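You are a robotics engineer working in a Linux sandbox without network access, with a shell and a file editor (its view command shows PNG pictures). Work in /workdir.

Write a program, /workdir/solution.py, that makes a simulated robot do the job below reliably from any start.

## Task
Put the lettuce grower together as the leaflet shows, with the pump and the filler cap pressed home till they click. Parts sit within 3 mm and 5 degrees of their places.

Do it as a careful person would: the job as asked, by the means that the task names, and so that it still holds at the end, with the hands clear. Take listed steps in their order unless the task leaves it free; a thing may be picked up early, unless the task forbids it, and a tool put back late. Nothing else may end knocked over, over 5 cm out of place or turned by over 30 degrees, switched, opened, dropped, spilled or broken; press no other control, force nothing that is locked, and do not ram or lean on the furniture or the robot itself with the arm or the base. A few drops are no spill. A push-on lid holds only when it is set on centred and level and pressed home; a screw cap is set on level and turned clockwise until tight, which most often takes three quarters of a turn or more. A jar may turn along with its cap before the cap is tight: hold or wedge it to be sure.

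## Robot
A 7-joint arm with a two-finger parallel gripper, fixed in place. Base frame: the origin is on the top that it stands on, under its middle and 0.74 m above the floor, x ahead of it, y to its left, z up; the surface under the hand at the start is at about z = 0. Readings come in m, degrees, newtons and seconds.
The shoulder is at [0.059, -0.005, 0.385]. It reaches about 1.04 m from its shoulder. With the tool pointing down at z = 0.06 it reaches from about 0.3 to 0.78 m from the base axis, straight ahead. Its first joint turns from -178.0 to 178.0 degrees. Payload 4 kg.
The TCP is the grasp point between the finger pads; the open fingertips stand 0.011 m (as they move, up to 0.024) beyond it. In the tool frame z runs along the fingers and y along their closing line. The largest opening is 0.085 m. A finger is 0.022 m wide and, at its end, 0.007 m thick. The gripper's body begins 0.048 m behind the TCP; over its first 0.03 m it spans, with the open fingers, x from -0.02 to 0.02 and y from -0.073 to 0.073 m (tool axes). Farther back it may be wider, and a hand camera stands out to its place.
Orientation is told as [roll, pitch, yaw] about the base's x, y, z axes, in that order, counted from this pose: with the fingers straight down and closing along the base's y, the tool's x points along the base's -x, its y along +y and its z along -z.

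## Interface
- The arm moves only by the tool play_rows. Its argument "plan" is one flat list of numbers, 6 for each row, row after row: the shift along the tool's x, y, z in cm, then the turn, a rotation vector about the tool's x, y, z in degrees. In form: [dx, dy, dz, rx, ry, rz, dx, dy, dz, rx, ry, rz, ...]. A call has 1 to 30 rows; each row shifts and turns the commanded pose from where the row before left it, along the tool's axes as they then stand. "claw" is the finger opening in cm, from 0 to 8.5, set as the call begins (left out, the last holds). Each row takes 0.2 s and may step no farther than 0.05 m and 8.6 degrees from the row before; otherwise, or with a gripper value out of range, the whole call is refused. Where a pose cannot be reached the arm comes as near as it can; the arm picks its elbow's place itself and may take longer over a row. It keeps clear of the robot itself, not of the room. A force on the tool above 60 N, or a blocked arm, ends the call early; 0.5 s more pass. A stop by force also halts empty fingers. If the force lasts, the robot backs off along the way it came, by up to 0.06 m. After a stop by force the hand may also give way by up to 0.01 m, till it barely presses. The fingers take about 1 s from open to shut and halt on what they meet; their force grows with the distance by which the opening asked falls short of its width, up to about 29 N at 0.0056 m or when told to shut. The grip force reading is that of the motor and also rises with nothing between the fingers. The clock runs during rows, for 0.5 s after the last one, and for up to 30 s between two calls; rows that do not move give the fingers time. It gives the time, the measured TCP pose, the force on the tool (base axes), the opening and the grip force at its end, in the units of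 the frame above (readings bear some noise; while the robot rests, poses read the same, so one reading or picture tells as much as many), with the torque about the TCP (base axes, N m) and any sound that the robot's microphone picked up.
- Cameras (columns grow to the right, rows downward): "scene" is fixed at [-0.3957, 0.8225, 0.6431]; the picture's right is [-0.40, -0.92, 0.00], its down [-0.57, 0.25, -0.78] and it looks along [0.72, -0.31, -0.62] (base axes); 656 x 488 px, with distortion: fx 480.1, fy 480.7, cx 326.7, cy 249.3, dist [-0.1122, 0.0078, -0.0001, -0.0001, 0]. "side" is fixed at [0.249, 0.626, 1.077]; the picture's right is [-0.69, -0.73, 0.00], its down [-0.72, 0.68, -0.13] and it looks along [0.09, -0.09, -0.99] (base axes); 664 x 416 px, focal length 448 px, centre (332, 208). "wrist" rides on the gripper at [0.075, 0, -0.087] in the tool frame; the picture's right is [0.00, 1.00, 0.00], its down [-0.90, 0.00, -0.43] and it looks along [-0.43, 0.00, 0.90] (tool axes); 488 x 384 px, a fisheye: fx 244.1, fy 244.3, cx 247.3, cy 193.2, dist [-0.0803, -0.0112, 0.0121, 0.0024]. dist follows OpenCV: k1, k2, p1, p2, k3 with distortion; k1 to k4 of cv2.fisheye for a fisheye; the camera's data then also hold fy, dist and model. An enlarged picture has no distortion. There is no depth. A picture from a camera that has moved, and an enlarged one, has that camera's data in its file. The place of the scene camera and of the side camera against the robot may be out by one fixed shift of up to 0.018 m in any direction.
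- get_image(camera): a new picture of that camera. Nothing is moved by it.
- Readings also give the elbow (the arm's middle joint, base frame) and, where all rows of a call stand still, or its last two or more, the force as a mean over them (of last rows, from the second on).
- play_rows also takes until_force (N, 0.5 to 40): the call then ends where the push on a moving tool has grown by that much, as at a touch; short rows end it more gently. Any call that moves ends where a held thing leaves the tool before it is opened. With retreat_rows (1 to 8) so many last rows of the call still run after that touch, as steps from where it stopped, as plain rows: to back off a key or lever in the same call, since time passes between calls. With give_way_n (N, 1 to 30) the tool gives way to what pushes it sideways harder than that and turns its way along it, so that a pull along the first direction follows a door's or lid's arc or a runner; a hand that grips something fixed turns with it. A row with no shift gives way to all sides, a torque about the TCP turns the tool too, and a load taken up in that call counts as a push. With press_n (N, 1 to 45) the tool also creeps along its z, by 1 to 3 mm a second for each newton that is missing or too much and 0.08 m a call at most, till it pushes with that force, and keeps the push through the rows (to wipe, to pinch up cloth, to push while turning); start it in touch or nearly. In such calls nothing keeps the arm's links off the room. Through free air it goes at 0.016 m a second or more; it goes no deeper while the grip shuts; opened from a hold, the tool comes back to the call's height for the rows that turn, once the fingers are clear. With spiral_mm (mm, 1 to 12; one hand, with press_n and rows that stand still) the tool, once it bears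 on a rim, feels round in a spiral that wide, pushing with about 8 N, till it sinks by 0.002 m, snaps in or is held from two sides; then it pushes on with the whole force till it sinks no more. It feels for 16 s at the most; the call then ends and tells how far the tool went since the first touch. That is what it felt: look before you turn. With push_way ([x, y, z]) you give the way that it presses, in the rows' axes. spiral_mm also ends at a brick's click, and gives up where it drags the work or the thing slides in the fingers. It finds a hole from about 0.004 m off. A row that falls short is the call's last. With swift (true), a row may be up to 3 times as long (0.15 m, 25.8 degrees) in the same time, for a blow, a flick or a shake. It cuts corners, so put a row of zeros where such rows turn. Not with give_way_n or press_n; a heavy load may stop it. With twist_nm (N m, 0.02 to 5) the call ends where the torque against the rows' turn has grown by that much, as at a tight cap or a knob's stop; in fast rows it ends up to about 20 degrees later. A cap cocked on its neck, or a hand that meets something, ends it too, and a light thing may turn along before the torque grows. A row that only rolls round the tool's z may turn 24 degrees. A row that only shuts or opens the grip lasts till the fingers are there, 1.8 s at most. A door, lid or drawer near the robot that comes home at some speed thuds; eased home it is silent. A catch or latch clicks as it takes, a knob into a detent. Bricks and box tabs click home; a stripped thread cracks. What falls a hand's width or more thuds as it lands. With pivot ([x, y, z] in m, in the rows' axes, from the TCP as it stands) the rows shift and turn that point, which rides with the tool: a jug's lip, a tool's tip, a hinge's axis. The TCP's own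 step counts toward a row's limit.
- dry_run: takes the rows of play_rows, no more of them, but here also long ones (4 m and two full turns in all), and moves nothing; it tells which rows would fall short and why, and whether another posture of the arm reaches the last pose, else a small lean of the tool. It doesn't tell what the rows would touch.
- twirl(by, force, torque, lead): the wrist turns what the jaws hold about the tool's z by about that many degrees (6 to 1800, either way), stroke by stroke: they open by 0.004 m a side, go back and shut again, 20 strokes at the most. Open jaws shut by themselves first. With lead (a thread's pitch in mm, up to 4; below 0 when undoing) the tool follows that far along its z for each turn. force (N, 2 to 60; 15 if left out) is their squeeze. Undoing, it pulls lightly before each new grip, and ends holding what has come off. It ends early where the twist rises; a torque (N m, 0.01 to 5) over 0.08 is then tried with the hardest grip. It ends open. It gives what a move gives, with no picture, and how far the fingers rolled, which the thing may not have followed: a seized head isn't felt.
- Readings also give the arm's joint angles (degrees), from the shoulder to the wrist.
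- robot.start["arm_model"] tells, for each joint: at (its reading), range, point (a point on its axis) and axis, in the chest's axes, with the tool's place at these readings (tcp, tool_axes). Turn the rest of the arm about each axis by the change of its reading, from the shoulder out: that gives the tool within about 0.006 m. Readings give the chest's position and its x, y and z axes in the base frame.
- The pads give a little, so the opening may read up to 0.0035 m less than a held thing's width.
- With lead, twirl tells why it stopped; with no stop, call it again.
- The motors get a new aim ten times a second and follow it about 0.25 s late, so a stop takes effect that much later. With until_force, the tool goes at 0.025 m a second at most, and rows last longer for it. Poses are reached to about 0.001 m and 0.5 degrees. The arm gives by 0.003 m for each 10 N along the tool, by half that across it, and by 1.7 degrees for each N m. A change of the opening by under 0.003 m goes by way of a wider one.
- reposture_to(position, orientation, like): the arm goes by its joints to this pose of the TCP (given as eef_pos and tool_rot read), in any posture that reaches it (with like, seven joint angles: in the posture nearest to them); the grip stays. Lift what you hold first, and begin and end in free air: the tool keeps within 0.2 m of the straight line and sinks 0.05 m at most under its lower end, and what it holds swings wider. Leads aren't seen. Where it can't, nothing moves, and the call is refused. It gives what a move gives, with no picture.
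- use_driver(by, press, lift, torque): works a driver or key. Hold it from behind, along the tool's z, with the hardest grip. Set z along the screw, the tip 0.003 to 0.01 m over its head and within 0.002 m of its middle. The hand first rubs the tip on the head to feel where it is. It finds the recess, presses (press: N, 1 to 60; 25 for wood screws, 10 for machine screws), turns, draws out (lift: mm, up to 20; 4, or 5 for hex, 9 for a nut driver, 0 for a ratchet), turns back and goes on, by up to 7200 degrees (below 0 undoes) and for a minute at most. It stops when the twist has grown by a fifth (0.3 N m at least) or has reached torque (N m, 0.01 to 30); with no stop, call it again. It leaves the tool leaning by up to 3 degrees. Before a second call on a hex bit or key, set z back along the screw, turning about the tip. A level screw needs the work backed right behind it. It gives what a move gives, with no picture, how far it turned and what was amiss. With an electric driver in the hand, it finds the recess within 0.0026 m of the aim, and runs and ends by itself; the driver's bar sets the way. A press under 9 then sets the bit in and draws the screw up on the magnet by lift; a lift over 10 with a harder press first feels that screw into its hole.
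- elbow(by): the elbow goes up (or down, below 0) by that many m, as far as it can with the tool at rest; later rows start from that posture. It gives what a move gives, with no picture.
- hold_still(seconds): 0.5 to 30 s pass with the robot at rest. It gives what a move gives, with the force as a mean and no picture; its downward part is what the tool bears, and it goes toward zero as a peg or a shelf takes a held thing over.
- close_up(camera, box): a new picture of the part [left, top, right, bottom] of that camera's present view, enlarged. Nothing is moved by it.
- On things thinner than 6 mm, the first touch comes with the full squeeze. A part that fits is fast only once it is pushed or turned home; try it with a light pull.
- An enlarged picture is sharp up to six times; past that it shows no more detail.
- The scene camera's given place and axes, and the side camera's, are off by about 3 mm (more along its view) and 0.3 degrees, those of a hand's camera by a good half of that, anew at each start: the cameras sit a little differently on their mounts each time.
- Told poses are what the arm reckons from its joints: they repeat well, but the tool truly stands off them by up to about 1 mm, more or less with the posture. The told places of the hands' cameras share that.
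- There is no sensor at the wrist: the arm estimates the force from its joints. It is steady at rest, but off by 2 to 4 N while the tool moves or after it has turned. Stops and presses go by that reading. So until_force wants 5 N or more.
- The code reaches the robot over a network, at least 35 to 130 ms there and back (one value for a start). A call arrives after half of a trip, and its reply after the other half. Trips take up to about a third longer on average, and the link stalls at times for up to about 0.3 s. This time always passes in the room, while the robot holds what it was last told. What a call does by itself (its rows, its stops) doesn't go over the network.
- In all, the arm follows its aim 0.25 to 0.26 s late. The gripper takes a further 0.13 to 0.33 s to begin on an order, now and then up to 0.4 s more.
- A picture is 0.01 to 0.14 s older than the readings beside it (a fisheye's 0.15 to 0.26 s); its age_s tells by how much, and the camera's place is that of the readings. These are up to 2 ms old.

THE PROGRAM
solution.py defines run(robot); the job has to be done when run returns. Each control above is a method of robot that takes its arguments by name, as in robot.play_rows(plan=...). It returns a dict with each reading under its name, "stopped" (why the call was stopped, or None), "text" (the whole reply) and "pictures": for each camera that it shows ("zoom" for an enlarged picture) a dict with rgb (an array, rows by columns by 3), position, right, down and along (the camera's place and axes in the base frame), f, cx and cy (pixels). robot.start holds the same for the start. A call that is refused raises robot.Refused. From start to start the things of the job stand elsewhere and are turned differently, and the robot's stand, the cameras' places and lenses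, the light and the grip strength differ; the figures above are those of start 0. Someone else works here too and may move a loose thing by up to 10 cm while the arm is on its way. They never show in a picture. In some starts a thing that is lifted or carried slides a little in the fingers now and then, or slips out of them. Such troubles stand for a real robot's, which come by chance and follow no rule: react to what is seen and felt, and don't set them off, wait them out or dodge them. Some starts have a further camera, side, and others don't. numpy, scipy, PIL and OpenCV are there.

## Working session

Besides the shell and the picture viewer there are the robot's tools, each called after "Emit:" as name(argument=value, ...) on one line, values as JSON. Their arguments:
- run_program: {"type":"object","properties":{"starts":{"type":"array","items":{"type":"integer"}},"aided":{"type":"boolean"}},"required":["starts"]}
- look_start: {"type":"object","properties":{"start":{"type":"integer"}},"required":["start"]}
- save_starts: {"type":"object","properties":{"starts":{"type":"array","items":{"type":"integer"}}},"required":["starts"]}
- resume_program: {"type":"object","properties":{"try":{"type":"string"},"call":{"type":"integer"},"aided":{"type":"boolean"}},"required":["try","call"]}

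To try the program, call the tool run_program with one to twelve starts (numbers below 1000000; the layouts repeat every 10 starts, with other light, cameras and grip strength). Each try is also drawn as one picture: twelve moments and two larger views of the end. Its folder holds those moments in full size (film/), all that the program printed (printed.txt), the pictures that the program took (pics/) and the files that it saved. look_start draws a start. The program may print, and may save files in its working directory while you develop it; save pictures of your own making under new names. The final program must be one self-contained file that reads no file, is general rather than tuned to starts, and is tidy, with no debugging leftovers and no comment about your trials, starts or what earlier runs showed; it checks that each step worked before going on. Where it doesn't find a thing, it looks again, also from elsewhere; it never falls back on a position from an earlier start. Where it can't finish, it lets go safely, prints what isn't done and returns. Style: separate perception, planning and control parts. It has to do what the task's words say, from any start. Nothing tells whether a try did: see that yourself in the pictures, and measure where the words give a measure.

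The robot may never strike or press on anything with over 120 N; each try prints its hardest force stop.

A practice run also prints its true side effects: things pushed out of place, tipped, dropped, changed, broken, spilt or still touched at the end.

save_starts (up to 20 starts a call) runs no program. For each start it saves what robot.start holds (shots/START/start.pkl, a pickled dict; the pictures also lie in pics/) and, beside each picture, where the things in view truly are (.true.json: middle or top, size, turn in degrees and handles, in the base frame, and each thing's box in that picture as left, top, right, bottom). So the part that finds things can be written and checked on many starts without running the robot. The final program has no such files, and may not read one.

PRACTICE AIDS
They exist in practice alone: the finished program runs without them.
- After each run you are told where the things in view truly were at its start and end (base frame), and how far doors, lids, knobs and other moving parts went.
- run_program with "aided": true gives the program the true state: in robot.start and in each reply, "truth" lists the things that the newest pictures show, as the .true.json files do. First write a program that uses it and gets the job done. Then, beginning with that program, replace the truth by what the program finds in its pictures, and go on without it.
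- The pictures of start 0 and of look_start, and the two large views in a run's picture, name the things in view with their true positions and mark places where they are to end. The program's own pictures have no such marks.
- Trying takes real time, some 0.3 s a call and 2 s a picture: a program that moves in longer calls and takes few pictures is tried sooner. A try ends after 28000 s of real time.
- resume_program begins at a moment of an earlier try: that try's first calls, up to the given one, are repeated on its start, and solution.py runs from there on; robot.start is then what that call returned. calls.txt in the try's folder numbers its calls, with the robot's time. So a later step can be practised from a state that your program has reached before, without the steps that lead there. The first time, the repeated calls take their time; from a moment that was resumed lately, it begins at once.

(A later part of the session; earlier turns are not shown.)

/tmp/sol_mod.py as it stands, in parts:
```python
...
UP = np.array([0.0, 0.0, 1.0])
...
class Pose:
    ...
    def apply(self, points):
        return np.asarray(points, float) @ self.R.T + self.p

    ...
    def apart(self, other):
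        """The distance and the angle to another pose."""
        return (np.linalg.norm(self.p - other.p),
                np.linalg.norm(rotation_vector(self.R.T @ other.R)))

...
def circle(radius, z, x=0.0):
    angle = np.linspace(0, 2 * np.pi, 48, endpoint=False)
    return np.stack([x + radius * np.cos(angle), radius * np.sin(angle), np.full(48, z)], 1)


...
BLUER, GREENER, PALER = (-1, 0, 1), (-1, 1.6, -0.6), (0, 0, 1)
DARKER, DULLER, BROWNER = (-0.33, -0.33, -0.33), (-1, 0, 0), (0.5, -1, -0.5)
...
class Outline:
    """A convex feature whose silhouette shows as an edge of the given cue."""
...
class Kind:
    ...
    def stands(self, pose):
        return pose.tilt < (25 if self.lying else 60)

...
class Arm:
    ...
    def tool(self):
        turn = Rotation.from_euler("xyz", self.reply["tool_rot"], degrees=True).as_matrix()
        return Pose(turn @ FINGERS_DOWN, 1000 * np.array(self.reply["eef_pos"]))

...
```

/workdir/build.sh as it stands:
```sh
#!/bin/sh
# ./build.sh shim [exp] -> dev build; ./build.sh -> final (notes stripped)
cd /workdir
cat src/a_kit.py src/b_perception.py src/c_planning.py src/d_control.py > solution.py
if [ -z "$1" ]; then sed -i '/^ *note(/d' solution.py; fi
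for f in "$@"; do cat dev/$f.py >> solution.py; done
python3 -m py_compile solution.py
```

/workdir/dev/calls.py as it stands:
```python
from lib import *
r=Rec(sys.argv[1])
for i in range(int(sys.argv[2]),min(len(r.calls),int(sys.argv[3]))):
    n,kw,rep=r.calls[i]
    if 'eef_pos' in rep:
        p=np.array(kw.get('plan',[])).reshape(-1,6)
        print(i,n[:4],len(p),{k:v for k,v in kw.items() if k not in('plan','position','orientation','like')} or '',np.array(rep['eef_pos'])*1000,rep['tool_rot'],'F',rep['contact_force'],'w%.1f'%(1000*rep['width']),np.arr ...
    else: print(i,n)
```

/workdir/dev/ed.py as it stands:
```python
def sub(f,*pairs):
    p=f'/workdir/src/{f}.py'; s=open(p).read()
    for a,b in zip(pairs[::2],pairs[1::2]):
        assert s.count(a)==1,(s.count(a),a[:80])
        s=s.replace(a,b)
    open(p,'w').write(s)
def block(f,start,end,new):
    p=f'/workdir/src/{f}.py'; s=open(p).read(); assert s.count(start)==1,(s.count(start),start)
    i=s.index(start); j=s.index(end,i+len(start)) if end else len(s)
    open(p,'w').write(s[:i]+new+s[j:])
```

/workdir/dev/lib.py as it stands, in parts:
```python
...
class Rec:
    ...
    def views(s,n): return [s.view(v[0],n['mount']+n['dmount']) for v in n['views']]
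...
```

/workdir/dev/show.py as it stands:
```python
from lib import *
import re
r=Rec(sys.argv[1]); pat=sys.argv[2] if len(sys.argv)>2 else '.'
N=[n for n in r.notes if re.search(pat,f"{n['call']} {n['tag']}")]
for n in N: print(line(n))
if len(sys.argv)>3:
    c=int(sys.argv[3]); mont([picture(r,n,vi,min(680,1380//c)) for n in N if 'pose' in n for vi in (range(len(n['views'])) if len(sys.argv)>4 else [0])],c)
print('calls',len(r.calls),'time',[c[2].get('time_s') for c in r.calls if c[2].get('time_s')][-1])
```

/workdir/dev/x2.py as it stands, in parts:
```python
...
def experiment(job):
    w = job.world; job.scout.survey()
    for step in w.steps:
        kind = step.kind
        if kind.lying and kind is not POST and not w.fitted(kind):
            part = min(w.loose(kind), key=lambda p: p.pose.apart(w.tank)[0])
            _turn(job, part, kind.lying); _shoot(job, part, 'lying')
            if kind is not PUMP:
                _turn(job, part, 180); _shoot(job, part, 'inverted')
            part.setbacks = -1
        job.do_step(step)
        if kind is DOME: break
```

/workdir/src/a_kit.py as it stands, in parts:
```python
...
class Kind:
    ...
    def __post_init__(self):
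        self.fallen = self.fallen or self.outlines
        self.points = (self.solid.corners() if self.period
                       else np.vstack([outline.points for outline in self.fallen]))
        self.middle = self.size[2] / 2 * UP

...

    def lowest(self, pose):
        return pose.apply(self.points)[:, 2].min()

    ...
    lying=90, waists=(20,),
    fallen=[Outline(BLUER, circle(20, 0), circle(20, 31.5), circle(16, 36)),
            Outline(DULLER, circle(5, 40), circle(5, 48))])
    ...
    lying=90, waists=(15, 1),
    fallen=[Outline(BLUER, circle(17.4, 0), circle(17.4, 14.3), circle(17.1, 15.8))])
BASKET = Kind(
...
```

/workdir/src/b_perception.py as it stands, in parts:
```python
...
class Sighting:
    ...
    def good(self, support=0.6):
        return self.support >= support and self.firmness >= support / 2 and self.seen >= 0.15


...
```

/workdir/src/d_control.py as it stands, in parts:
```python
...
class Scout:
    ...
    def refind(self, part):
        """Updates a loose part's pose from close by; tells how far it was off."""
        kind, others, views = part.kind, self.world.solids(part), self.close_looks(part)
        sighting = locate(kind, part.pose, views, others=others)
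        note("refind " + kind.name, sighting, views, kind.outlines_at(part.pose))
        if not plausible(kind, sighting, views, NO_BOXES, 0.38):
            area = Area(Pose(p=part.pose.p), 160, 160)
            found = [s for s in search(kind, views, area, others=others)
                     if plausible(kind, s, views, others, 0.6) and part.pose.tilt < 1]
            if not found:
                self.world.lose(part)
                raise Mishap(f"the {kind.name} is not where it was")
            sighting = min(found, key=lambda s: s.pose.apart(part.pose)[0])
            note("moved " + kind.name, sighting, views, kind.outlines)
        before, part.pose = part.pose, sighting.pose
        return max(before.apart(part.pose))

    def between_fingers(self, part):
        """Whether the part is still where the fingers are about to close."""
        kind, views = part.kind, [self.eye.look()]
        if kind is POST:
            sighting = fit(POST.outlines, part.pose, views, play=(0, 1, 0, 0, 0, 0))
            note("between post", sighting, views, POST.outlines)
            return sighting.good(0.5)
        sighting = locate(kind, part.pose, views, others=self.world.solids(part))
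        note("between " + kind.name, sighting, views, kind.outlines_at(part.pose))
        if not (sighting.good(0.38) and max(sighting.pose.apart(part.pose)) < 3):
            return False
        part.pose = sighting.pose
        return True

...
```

```bash
cd /workdir/dev; wc -l ../src/*; python3 show.py 022 'pump|set down|event' | cut -c1-150;  python3 show.py 022 '(close|far|refind|between).*pump' 4 all >/dev/null; python3 - <<'E'
from lib import *
r=Rec('022')
for n in r.notes[-4:]: print(n['call'],[(t['centre'],t['yaw'],t['tilt']) for t in n['truth'] if 'pump' in t['name']], [p[1][1].round() for p in n['snap']['parts'] if p[0]=='pump'])
E
```

```text
  356 ../src/a_kit.py
  403 ../src/b_perception.py
  574 ../src/c_planning.py
  644 ../src/d_control.py
 1977 total
   9 survey pump       s0.90 f0.83 v1.00 err [-1.1 -0.1  0. ] y0.0 tilt 0.0/0
  17 survey pump       s0.97 f0.97 v1.00 err [-0.2 -0.2  0. ] y0.0 tilt 0.0/0
  24 refind pump       s1.00 f1.00 v1.00 err [ 0.  -0.7  0. ] y0.0 tilt 0.0/0
  28 between pump      s0.92 f0.88 v1.00 err [-0.1 -0.4  0. ] y0.0 tilt 0.0/0
  34 set down: 0.1 [-0.2, 0.7, 0.8]
  40 close lying pump  s0.50 f0.36 v1.00 err [-2.  -0.5  1. ] y0.0 tilt 90.0/92 d [-3.3  4.7  0. ]
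  44 far lying pump    s0.00 f0.00 v0.00 err [-2.  -0.5  1. ] y0.0 tilt 90.0/92
  48 refind pump       s0.39 f0.12 v1.00 err [-0.2 -1.   1. ] y0.0 tilt 90.0/92
calls 48 time 111.8
34 [([0.267, 0.398, 0.036], -180.0, 0)] [array([267., 398.,  12.])]
40 [([0.268, 0.413, 0.031], -84.0, 92)] [array([293., 408.,  32.])]
44 [([0.268, 0.413, 0.031], -84.0, 92)] [array([290., 412.,  32.])]
48 [([0.268, 0.413, 0.031], -84.0, 92)] [array([290., 412.,  32.])]
```

View /workdir/v.png

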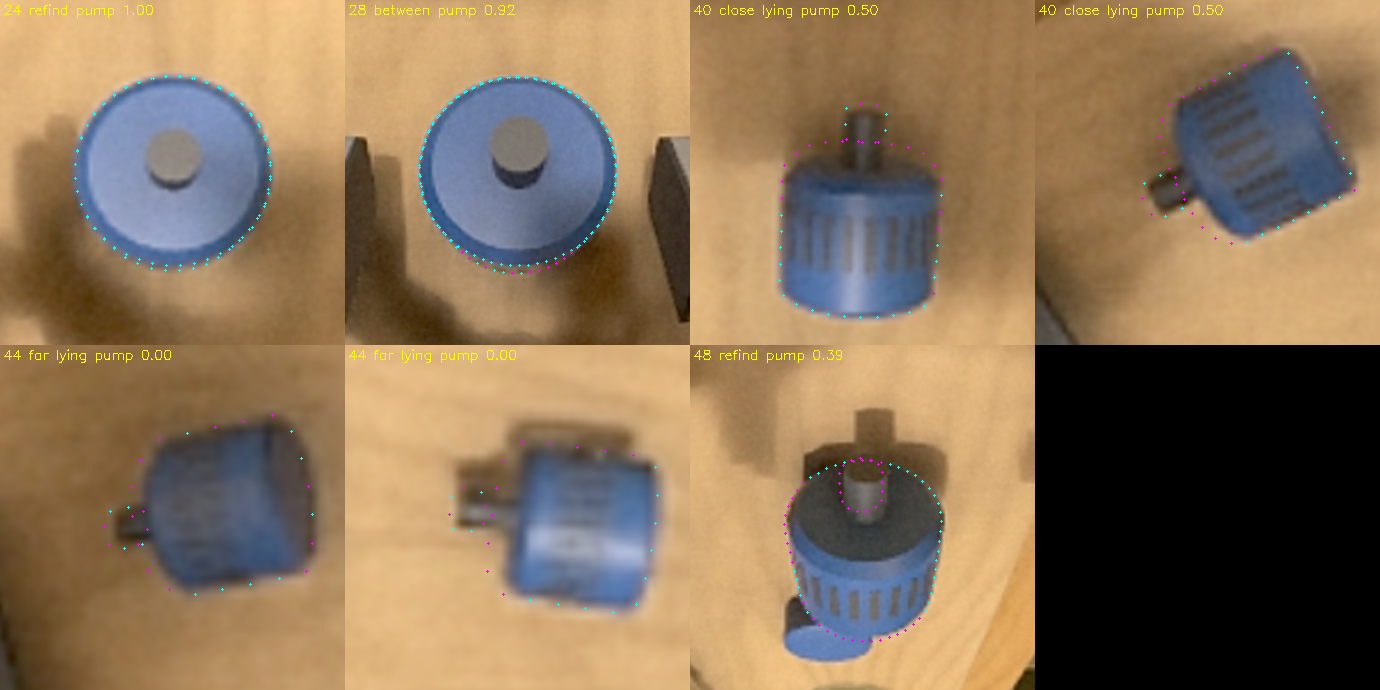

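```bash
cd /workdir/dev; cat >> x2.py <<'E'

_plausible = plausible
def plausible(kind, s, views, solids, support):
    return _plausible(kind, s, views, solids, support) if kind.stands(s.pose) else True
E
python3 - <<'E'
from ed import *
sub('a_kit','Outline(BLUER, circle(20, 0), circle(20, 31.5), circle(16, 36)),','Outline(BLUER, circle(19.7, 2.3), circle(19.7, 31.5), circle(16, 35)),')
E
cd ..; ./build.sh shim x2
```

```text
(no output)
```

Emit:
run_program(starts=[21], aided=true)

```text
start 21: the program ran to its end; ended at 340 s after 210 calls; force stops 0; side effects: none; picture: runs/023_start21/film.png
truly, at the start (base frame, m): grow deck middle [0.138, 0.298, 0.027], turned -90.0 degrees; net basket middle [0.572, 0.203, 0.04], turned -180.0 degrees; seed pod middle [0.567, 0.293, 0.043], turned -180.0 degrees; clear dome middle [0.452, 0.403, 0.031], turned -180.0 degrees; net basket middle [0.652, 0.203, 0.04], turned -180.0 degrees; seed pod middle [0.647, 0.293, 0.043], turned -180.0 degrees; clear dome middle [0.537, 0.403, 0.031], turned -180.0 degrees; net basket middle [0.732, 0.203, 0.04], turned -180.0 degrees; seed pod middle [0.727, 0.293, 0.043], turned -180.0 degrees; clear dome middle [0.622, 0.403, 0.031], turned -180.0 degrees; lamp post middle [0.737, 0.403, 0.122], turned -180.0 degrees; lamp hood middle [-0.012, 0.303, 0.024], turned -90.0 degrees; water pump middle [0.267, 0.398, 0.036], turned -180.0 degrees; filler cap middle [0.347, 0.398, 0.02], turned -180.0 degrees; grower tank middle [0.372, 0.245, 0.051], turned -180.0 degrees; grower board middle [0.362, 0.303, 0.019], turned -180.0 degrees
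truly, at the end (base frame, m): grow deck middle [0.372, 0.258, 0.097], turned 180.0 degrees; net basket middle [0.572, 0.203, 0.04], turned -180.0 degrees; seed pod middle [0.567, 0.293, 0.043], turned -180.0 degrees; clear dome middle [0.452, 0.403, 0.031], turned -180.0 degrees; net basket middle [0.652, 0.203, 0.04], turned -180.0 degrees; seed pod middle [0.647, 0.293, 0.043], turned -180.0 degrees; clear dome middle [0.537, 0.403, 0.031], turned -180.0 degrees; net basket middle [0.732, 0.203, 0.04], turned -180.0 degrees; seed pod middle [0.727, 0.293, 0.043], turned -180.0 degrees; clear dome middle [0.622, 0.403, 0.031], turned -180.0 degrees; lamp post middle [0.737, 0.403, 0.122], turned -180.0 degrees; lamp hood middle [-0.012, 0.303, 0.024], turned -90.0 degrees; water pump middle [0.274, 0.258, 0.044], turned 171.0 degrees; filler cap middle [0.086, 0.409, 0.03], turned -121.0 degrees; grower board middle [0.362, 0.303, 0.019], turned -180.0 degrees; grower tank middle [0.372, 0.245, 0.051], turned 180.0 degrees
Traceback (most recent call last):
  File "solution.py", line 2044, in run
    globals().get('experiment', Job.run)(job)
    ~~~~~~~~~~~~~~~~~~~~~~~~~~~~~~~~~~~~^^^^^
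  File "solution.py", line 2081, in experiment
    _turn(job, part, 180); _shoot(job, part, 'inverted')
    ~~~~~^^^^^^^^^^^^^^^^
  File "solution.py", line 2070, in _turn
    h = job.reach_for(part, None); del job.plan
  File "solution.py", line 1772, in reach_for
    raise Mishap(f"the fingers cannot get round the {part.kind.name}")
<run_path>.Mishap: the fingers cannot get round the filler cap
```

```bash
cd /workdir/dev; python3 show.py 023 '^(4[4-9]|[5-9].|1..|2..) .*(pump|cap|set down|event|descent|insert)' | cut -c1-130;  python3 show.py 023 '^(1[0-5].) (close|far|refind|between).*cap' 4 all >/dev/null
```

```text
  46 far lying pump    s0.00 f0.00 v0.00 err [-0.3 -0.2 -0.3] y0.0 tilt 90.0/90
  50 refind pump       s0.68 f0.19 v1.00 err [-0.8 -0.2 -0.3] y0.0 tilt 90.0/90
  56 between pump      s0.49 f0.41 v1.00 err [ 2.2 -0.2 -0.3] y0.0 tilt 90.0/90
  56 descent: None
  61 refind pump       s0.59 f0.24 v1.00 err [-0.7  0.  -0.3] y0.0 tilt 90.0/90
  72 set down: 3.0 [-1.5, 0.3, -0.1]
  78 refind pump       s0.99 f0.97 v1.00 err [ 0.7  0.2 -2.3] y0.0 tilt 0.0/0
  82 between pump      s0.73 f0.71 v1.00 err [ 0.7  0.1 -2.3] y0.0 tilt 0.0/0
  87 rough pump        s0.61 f0.38 v0.77 err [-1.1  0.   0.1] y0.0 tilt 0.5/0 d [-1.5 -0.7  2.1]
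  88 firm pump         s0.50 f0.50 v0.78 err [ 0.4  0.3 -2. ] y0.0 tilt 0.3/0 d [ 0.  -0.3 -0. ]
  88 held pump         s0.64 f0.36 v0.80 err [-1.2  0.1  0.6] y0.0 tilt 0.6/0 d [-1.6 -0.7  2.6]
  92 event: play_rows heard=snap stopped=stopped in row 14: the force on the tool changed by as much as was asked; the commanded p
  92 insert: proud 0.6 F [0.4, -0.5, 1.8] click True
  95 verify pump       s0.70 f0.22 v1.00 err [-0.1 -0.2 -1.1] y0.0 tilt 0.2/0 d [ 0.2 -0.1 -1.1]
 114 insert: proud 4.2 F [-3.7, 1.0, 0.2] click False
 123 insert: proud -0.1 F [2.1, -0.7, -2.2] click False
 130 refind filler cap s0.77 f0.56 v1.00 err [-1.1  0.2  0. ] y0.0 tilt 0.0/0
 136 between filler cap s0.64 f0.34 v1.00 err [-0.2 -0.3  0. ] y0.0 tilt 0.0/0
 142 set down: -0.3 [-0.9, -0.8, 0.4]
 148 close lying filler cap s0.65 f0.44 v1.00 err [ 0.1 -0.3 -0.6] y0.0 tilt 90.0/90 d [0.9 1.5 0. ]
 152 far lying filler cap s0.00 f0.00 v0.00 err [ 0.1 -0.3 -0.6] y0.0 tilt 90.0/90
 158 refind filler cap s0.96 f0.87 v1.00 err [ 0.6 -0.4 -0.6] y0.0 tilt 90.0/90
 164 between filler cap s0.68 f0.34 v1.00 err [ 2.2 -0.3 -0.6] y0.0 tilt 90.0/90
 164 descent: None
 169 refind filler cap s0.98 f0.94 v1.00 err [-0.3 -0.8 -0.6] y0.0 tilt 90.0/90
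 175 between filler cap s0.54 f0.43 v1.00 err [ 2.9 -2.4 -0.6] y0.0 tilt 90.0/90
 175 descent: None
 180 refind filler cap s0.91 f0.82 v1.00 err [ 0.6 -0.2 -0.6] y0.0 tilt 90.0/90
 186 between filler cap s0.57 f0.39 v1.00 err [ 1.9 -1.1 -0.6] y0.0 tilt 90.0/90
 186 descent: None
 191 refind filler cap s0.93 f0.87 v1.00 err [ 0.  -1.  -0.6] y0.0 tilt 90.0/90
 197 between filler cap s0.66 f0.35 v1.00 err [ 1.1 -1.8 -0.6] y0.0 tilt 90.0/90
 197 descent: None
 202 refind filler cap s0.93 f0.85 v1.00 err [ 1.  -0.3 -0.6] y0.0 tilt 90.0/90
 208 between filler cap s0.64 f0.45 v1.00 err [ 2.  -1.2 -0.6] y0.0 tilt 90.0/90
 208 descent: None
calls 209 time 340.3
```

View /workdir/v.png

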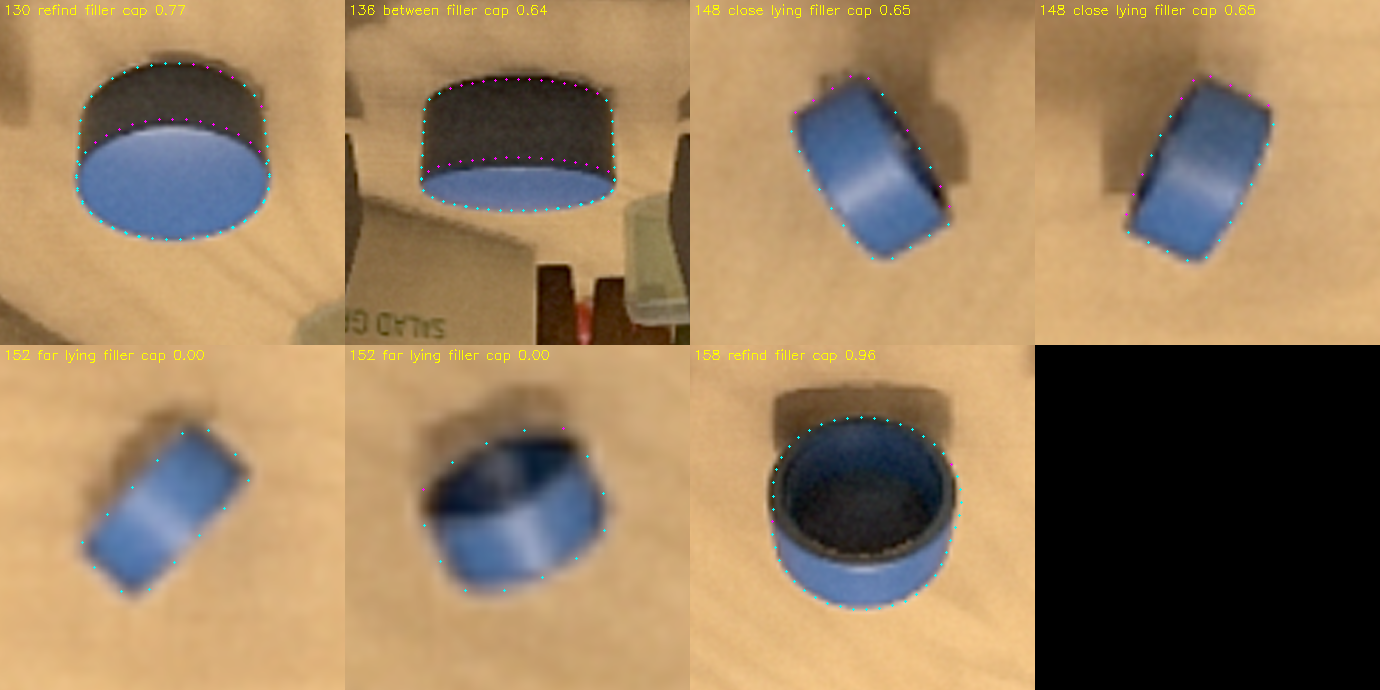

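```bash
cd /workdir/dev; python3 - <<'E'
from ed import *
sub('a_kit','''    fallen=[Outline(BLUER, circle(19.7, 2.3), circle(19.7, 31.5), circle(16, 35)),
            Outline(DULLER, circle(5, 40), circle(5, 48))])''','''    fallen=[Outline(cue, circle(19.7, 2.3), circle(19.7, 31.5), circle(16, 35))
            for cue in (BLUER, DULLER)] + [Outline(DULLER, circle(5, 40), circle(5, 48))])''',
'''    fallen=[Outline(BLUER, circle(17.4, 0), circle(17.4, 14.3), circle(17.1, 15.8))])''',
'''    fallen=[Outline(cue, circle(17.4, 0), circle(17.4, 15.8)) for cue in (BLUER, DULLER)])''',
'np.vstack([outline.points for outline in self.fallen]))','np.vstack([0 * UP, *(outline.points for outline in self.fallen)]))',
'''    def lowest(self, pose):''','''    def shift(self, a, b):
        """How far apart two poses of it are, in mm or, for a turn, in degrees that matter as much."""
        distance = np.linalg.norm(a.apply(self.middle) - b.apply(self.middle))
        return max(distance, a.apart(b)[1] * (1 if self.period else 0.3))

    def lowest(self, pose):''')
sub('d_control','return max(before.apart(part.pose))','return kind.shift(before, part.pose)',
'''        if not (sighting.good(0.38) and max(sighting.pose.apart(part.pose)) < 3):
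            return False
        part.pose = sighting.pose
        return True''','''        if not sighting.good(0.38) or kind.shift(sighting.pose, part.pose) > 3.5:
            return False
        if views[0].tool.tilt > 150:
            part.pose = sighting.pose
        return True''')
E
sed -i 's/if kind.lying and kind is not POST and not w.fitted(kind):/if kind.lying and kind not in (POST, PUMP) and not w.fitted(kind):/' x2.py; cd ..; ./build.sh shim x2
```

```text
(no output)
```

Emit:
run_program(starts=[22], aided=true)

```text
start 22: the program ran to its end; ended at 403 s after 216 calls; force stops 0; side effects: none; picture: runs/024_start22/film.png
truly, at the start (base frame, m): grow deck middle [0.088, 0.448, 0.027], turned -90.0 degrees; net basket middle [0.522, 0.353, 0.04], turned -180.0 degrees; seed pod middle [0.517, 0.443, 0.043], turned -180.0 degrees; clear dome middle [0.402, 0.553, 0.031], turned -180.0 degrees; net basket middle [0.602, 0.353, 0.04], turned -180.0 degrees; seed pod middle [0.597, 0.443, 0.043], turned -180.0 degrees; clear dome middle [0.487, 0.553, 0.031], turned -180.0 degrees; net basket middle [0.682, 0.353, 0.04], turned -180.0 degrees; seed pod middle [0.677, 0.443, 0.043], turned -180.0 degrees; clear dome middle [0.572, 0.553, 0.031], turned -180.0 degrees; lamp post middle [0.687, 0.553, 0.122], turned -180.0 degrees; lamp hood middle [-0.061, 0.453, 0.024], turned -90.0 degrees; water pump middle [0.217, 0.548, 0.036], turned -180.0 degrees; filler cap middle [0.297, 0.548, 0.02], turned -180.0 degrees
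truly, at the end (base frame, m): grow deck middle [0.322, 0.408, 0.097], turned -180.0 degrees; net basket middle [0.522, 0.353, 0.04], turned 180.0 degrees; seed pod middle [0.517, 0.443, 0.043], turned 180.0 degrees; clear dome middle [0.402, 0.553, 0.031], turned 180.0 degrees; net basket middle [0.602, 0.353, 0.04], turned 180.0 degrees; seed pod middle [0.597, 0.443, 0.043], turned 180.0 degrees; clear dome middle [0.487, 0.553, 0.031], turned 180.0 degrees; net basket middle [0.682, 0.353, 0.04], turned 180.0 degrees; seed pod middle [0.677, 0.443, 0.043], turned 180.0 degrees; clear dome middle [0.572, 0.553, 0.031], turned 180.0 degrees; lamp post middle [0.687, 0.553, 0.122], turned 180.0 degrees; lamp hood middle [-0.061, 0.453, 0.024], turned -90.0 degrees; water pump middle [0.224, 0.408, 0.044], turned -180.0 degrees; filler cap middle [0.217, 0.408, 0.102], turned 78.0 degrees; grower tank middle [0.322, 0.395, 0.051], turned -180.0 degrees; grower board middle [0.312, 0.453, 0.019], turned 180.0 degrees
Traceback (most recent call last):
  File "solution.py", line 2050, in run
    globals().get('experiment', Job.run)(job)
    ~~~~~~~~~~~~~~~~~~~~~~~~~~~~~~~~~~~~^^^^^
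  File "solution.py", line 2085, in experiment
    _turn(job, part, kind.lying); _shoot(job, part, 'lying')
    ~~~~~^^^^^^^^^^^^^^^^^^^^^^^
  File "solution.py", line 2076, in _turn
    h = job.reach_for(part, None); del job.plan
  File "solution.py", line 1765, in reach_for
    shift = self.scout.refind(part)
  File "solution.py", line 1626, in refind
    raise Mishap(f"the {kind.name} is not where it was")
<run_path>.Mishap: the basket is not where it was
```

```bash
cd /workdir/dev; python3 show.py 024 '^([5-9].|1..|2..) .*(basket|cap|set down|event|descent|insert)' | grep -v 'rough\|firm\|held\|far' | cut -c1-130;  python3 show.py 024 'inverted|refind basket' 5 all >/dev/null; python3 calls.py 024 210 216
```

```text
  64 insert: proud 6.6 F [-0.8, 0.7, -0.9] click False
  75 insert: proud -0.5 F [-0.3, -0.5, 0.1] click False
  82 refind filler cap s0.82 f0.63 v1.00 err [-0.6 -0.1  0. ] y0.0 tilt 0.0/0
  88 between filler cap s0.66 f0.41 v1.00 err [-1.4  0.1  0. ] y0.0 tilt 0.0/0
  94 set down: 0.7 [0.0, 0.6, 0.6]
 100 close lying filler cap s0.82 f0.67 v1.00 err [-0.1  0.1 -0.6] y0.0 tilt 90.0/90 d [0.5 2.6 0. ]
 108 refind filler cap s0.61 f0.58 v1.00 err [ 0.7 -0.2 -0.6] y0.0 tilt 90.0/90
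 114 between filler cap s0.58 f0.51 v1.00 err [ 2.   0.  -0.6] y0.0 tilt 90.0/90
 120 set down: -0.1 [0.0, 0.6, -0.3]
 126 close inverted filler cap s0.58 f0.55 v1.00 err [ 0.2 -1.  -0.2] y0.0 tilt 180.0/180 d [ 0.8 -0.6  0. ]
 134 refind filler cap s0.70 f0.59 v1.00 err [ 0.3 -0.2 -0.2] y0.0 tilt 180.0/180
 140 between filler cap s0.68 f0.54 v1.00 err [ 0.2  0.2 -0.2] y0.0 tilt 180.0/180
 146 set down: -0.3 [0.7, 0.0, 0.0]
 152 refind filler cap s0.74 f0.55 v1.00 err [-0.  -0.9 -0.6] y0.0 tilt 90.0/90
 156 between filler cap s0.57 f0.54 v1.00 err [ 0.8 -1.2 -0.6] y0.0 tilt 90.0/90
 162 set down: -0.3 [-0.1, -0.7, 0.9]
 168 refind filler cap s0.45 f0.32 v1.00 err [-0.1 -1.8 -0.6] y0.0 tilt 90.0/90
 172 refind filler cap s0.83 f0.70 v1.00 err [ 0.2 -0.8 -0.6] y0.0 tilt 90.0/90
 178 between filler cap s0.77 f0.51 v1.00 err [ 1.4 -1.1 -0.6] y0.0 tilt 90.0/90
 184 set down: -1.6 [0.8, 0.0, 0.2]
 193 refind filler cap s1.00 f1.00 v1.00 err [-0.5 -0.7  0. ] y0.0 tilt 0.0/0
 199 between filler cap s0.94 f0.88 v1.00 err [-0.2 -0.3  0. ] y0.0 tilt 0.0/0
 207 event: play_rows heard=snap stopped=stopped in row 16: the force on the tool changed by as much as was asked; the commanded p
 207 insert: proud 0.1 F [0.4, -0.1, 0.0] click True
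 210 verify filler cap s0.95 f0.82 v1.00 err [-0.8 -0.2  2.1] y0.0 tilt 1.0/0 d [-1.  -0.4  2.1]
 215 refind basket     s0.81 f0.67 v1.00 err [ 0.9 -0.4 -0.5] y0.0 tilt 0.0/0
calls 215 time 402.0
210 play 6  [216.9 407.6 350.9] [-0.1, -0.2, 0.2] F [0.0, 0.2, -0.3] w42.4   
211 repo 0  [509.5 333.5 350.2] [0.0, 39.9, -29.9] F [0.4, 1.4, -1.5] w42.4   
212 play 1  [509.5 333.6 350.3] [0.0, 39.8, -29.9] F [0.5, 1.6, -1.6] w42.4   
213 play 13 {'claw': np.float64(7.2)} [529.1 348.4 121. ] [-0.1, 40.2, -29.8] F [1.1, -0.6, -0.1] w72.5   
214 get_image
```

View /workdir/v.png

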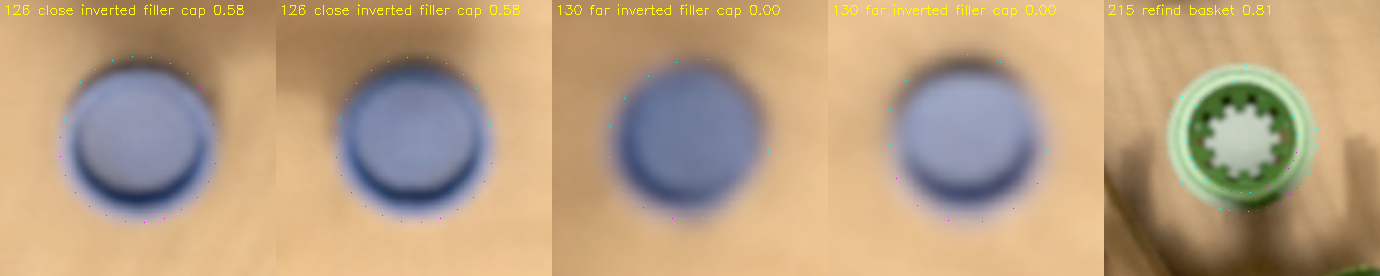

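```bash
cd /workdir/dev; for r in 023 024 021_start21; do python3 show.py $r '(refind|between|firm|held|verify) deck|base tank' | cut -c1-130; done; python3 calls.py 024 44 76 | cut -c1-130
```

```text
  88 base tank         s0.79 f0.65 v0.42 err [-0.3  0.1  0. ] y0.2 tilt 0.0/0
  99 refind deck       s0.88 f0.66 v0.83 err [-0.5 -0.5  0. ] y0.1 tilt 0.0/0
 105 between deck      s0.87 f0.59 v0.54 err [-0.5 -0.7  0. ] y0.0 tilt 0.0/0
 108 base tank         s0.91 f0.88 v0.33 err [0.7 0.4 0. ] y-0.3 tilt 0.0/0
 110 firm deck         s0.71 f0.68 v0.46 err [-0.3 -0.4 -0.3] y0.6 tilt 0.3/0 d [ 0.2 -0.3  0. ]
 110 held deck         s0.81 f0.63 v0.46 err [ 0.2 -0.6 -0.2] y0.4 tilt 0.7/0 d [ 0.9 -0.6  0.2]
 117 base tank         s0.91 f0.88 v0.33 err [0.1 0.3 0. ] y-0.4 tilt 0.0/0
 119 firm deck         s0.69 f0.57 v0.46 err [-0.3 -0.   0.3] y0.5 tilt 0.4/0 d [ 0.   0.2 -0. ]
 119 held deck         s0.85 f0.70 v0.47 err [ 0.2 -0.3  0.3] y0.2 tilt 0.3/0 d [ 0.7 -0.1 -0.1]
 126 verify deck       s0.82 f0.36 v0.71 err [-0.6 -0.2  0.1] y-0.2 tilt 0.3/0 d [-0.7 -0.5  0.1]
calls 209 time 340.3
  40 base tank         s0.67 f0.47 v0.42 err [ 0.2 -0.3  0. ] y0.1 tilt 0.0/0
  49 refind deck       s1.00 f0.98 v0.81 err [-0.1 -0.9  0. ] y0.1 tilt 0.0/0
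  55 between deck      s0.94 f0.93 v0.52 err [-0.  -0.8  0. ] y0.0 tilt 0.0/0
  58 base tank         s0.55 f0.50 v0.32 err [ 1.2 -3.3  0. ] y-0.2 tilt 0.0/0
  60 firm deck         s0.64 f0.53 v0.46 err [ 0.2 -0.   0.2] y0.7 tilt 0.1/0 d [ 0.5  0.4 -0. ]
  60 held deck         s0.76 f0.59 v0.46 err [ 1.  -0.6 -0.6] y0.2 tilt 0.3/0 d [ 1.3 -0.3 -0.8]
  67 base tank         s0.58 f0.51 v0.33 err [ 1.1 -2.9  0. ] y-0.2 tilt 0.0/0
  69 firm deck         s0.58 f0.46 v0.46 err [-0.7  1.  -0.2] y0.8 tilt 0.2/0 d [0.2 0.3 0.2]
  69 held deck         s0.76 f0.62 v0.45 err [ 0.1  0.2 -0.5] y0.1 tilt 0.6/0 d [ 1.1 -0.5 -0.1]
  78 verify deck       s0.77 f0.41 v0.69 err [ 0.5 -0.  -0.5] y0.3 tilt 0.6/0 d [-0.6  2.7 -0.5]
calls 215 time 402.0
  33 base tank         s0.74 f0.66 v0.42 err [-0.3  0.4  0. ] y0.4 tilt 0.0/0
  42 refind deck       s0.88 f0.66 v0.81 err [-0.5 -0.5  0. ] y0.1 tilt 0.0/0
  46 refind deck       s0.83 f0.56 v0.52 err [-0.3 -0.5  0. ] y0.0 tilt 0.0/0
  49 base tank         s0.85 f0.82 v0.33 err [0.1 0.4 0. ] y0.1 tilt 0.0/0
  51 firm deck         s0.81 f0.80 v0.46 err [-0.8 -0.3  0.1] y0.0 tilt 0.1/0 d [ 0.1 -0.7 -0.1]
  51 held deck         s0.81 f0.65 v0.46 err [-0.9 -0.2  0.2] y0.0 tilt 0.2/0 d [ 0.1 -0.7  0. ]
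  58 verify deck       s0.80 f0.35 v0.71 err [-1.  -0.1  0.2] y0.0 tilt 0.6/0 d [-1.  -0.6  0.2]
calls 304 time 466.7
44 get_image
45 play 15 {'claw': 3.2} [ 44.9 440.6 120.7] [0.0, 0.0, 89.8] F [-1.6, 2.6, -0.2] w31.6   
46 play 4 {'until_force': 12} [ 45.  441.  109.2] [0.0, 0.0, 89.8] F [-1.0, 1.1, 2.2] w31.6   
47 play 1  [ 45.  441.  109.3] [0.0, 0.0, 89.8] F [-0.9, 1.2, 2.0] w31.6   
48 get_image
49 play 3  [ 44.4 439.5 109.2] [0.0, 0.0, 90.3] F [-0.9, 1.7, 1.1] w31.6   
50 play 3  [ 45.3 440.  110.3] [0.0, 0.0, 89.8] F [-1.4, 1.7, 0.2] w31.6   
51 play 3  [ 45.3 439.9 109.1] [0.0, 0.0, 90.3] F [-1.1, 1.2, 0.6] w31.6   
52 play 13 {'until_force': 9} [ 44.7 440.   48.8] [0.0, 0.0, 90.3] F [0.6, -1.4, 0.9] w31.6   
53 play 1  [ 44.6 439.9  48.8] [0.0, 0.0, 90.3] F [0.9, -1.3, 0.9] w31.6   
54 get_image
55 play 1 {'claw': 0.0} [ 44.5 440.   48.8] [0.0, 0.0, 90.3] F [1.1, -1.3, 0.4] w7.9   
56 play 19  [314.9 576.1 161.1] [0.1, 0.0, 0.4] F [0.9, -3.8, -2.0] w7.9   
57 get_image
58 play 7  [316.5 448.6 162. ] [0.0, 0.0, 0.0] F [2.1, -2.2, -2.0] w7.9   
59 get_image
60 play 4  [315.4 447.3 138.5] [0.1, 0.0, -0.8] F [1.3, -2.9, -1.2] w7.9   
61 play 3  [316.7 447.5 138.9] [-0.3, -0.2, -0.8] F [1.1, -2.6, -1.7] w7.9   
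62 play 3  [315.9 447.9 138.4] [0.1, 0.2, -0.8] F [3.0, -3.4, -1.1] w7.9   
63 play 14 {'until_force': 7} [315.5 447.8 125.4] [-0.2, 0.1, -0.7] F [-0.8, 0.7, -0.9] w7.9   stopped in row 10: the force on the
64 play 4  [315.4 447.4 161.4] [-0.1, 0.0, -0.7] F [-0.9, 0.7, -3.1] w7.9   
65 play 10  [317.7 572.3 161.9] [0.0, 0.1, -1.2] F [-1.1, -0.6, -2.6] w7.9   
66 get_image
67 play 10  [316.3 447.4 161.5] [0.0, 0.1, -1.1] F [-0.5, 1.2, -2.3] w7.9   
68 get_image
69 play 4  [315.1 448.3 139.4] [0.6, 0.4, -0.3] F [-0.4, 0.8, -2.3] w7.9   
70 play 3  [315.1 448.4 138.9] [0.1, 0.7, -0.3] F [-0.4, 0.1, -2.8] w7.9   
71 play 3  [315.4 447.6 139.7] [0.3, 0.3, -0.8] F [-1.0, -0.1, -2.5] w7.9   
72 play 14 {'until_force': 7} [315.1 447.9 124.9] [-0.1, 0.3, -0.7] F [-0.8, 0.1, 0.4] w7.9   stopped in row 10: the force on the 
73 play 3 {'press_n': 9, 'spiral_mm': 4, 'push_way': [-0.0052359638314195805, 0.0017453044413689104, 0.9999847691815927]} [313.9 4
74 play 4 {'until_force': 7} [313.9 451.7 118.8] [-0.9, 0.2, 0.1] F [-0.3, -0.5, 0.1] w7.9   stopped in row 4: the force on the to
75 play 1 {'claw': 1.59} [313.9 451.8 118.8] [-0.9, 0.2, 0.1] F [0.4, -0.4, 0.0] w16.3   
```

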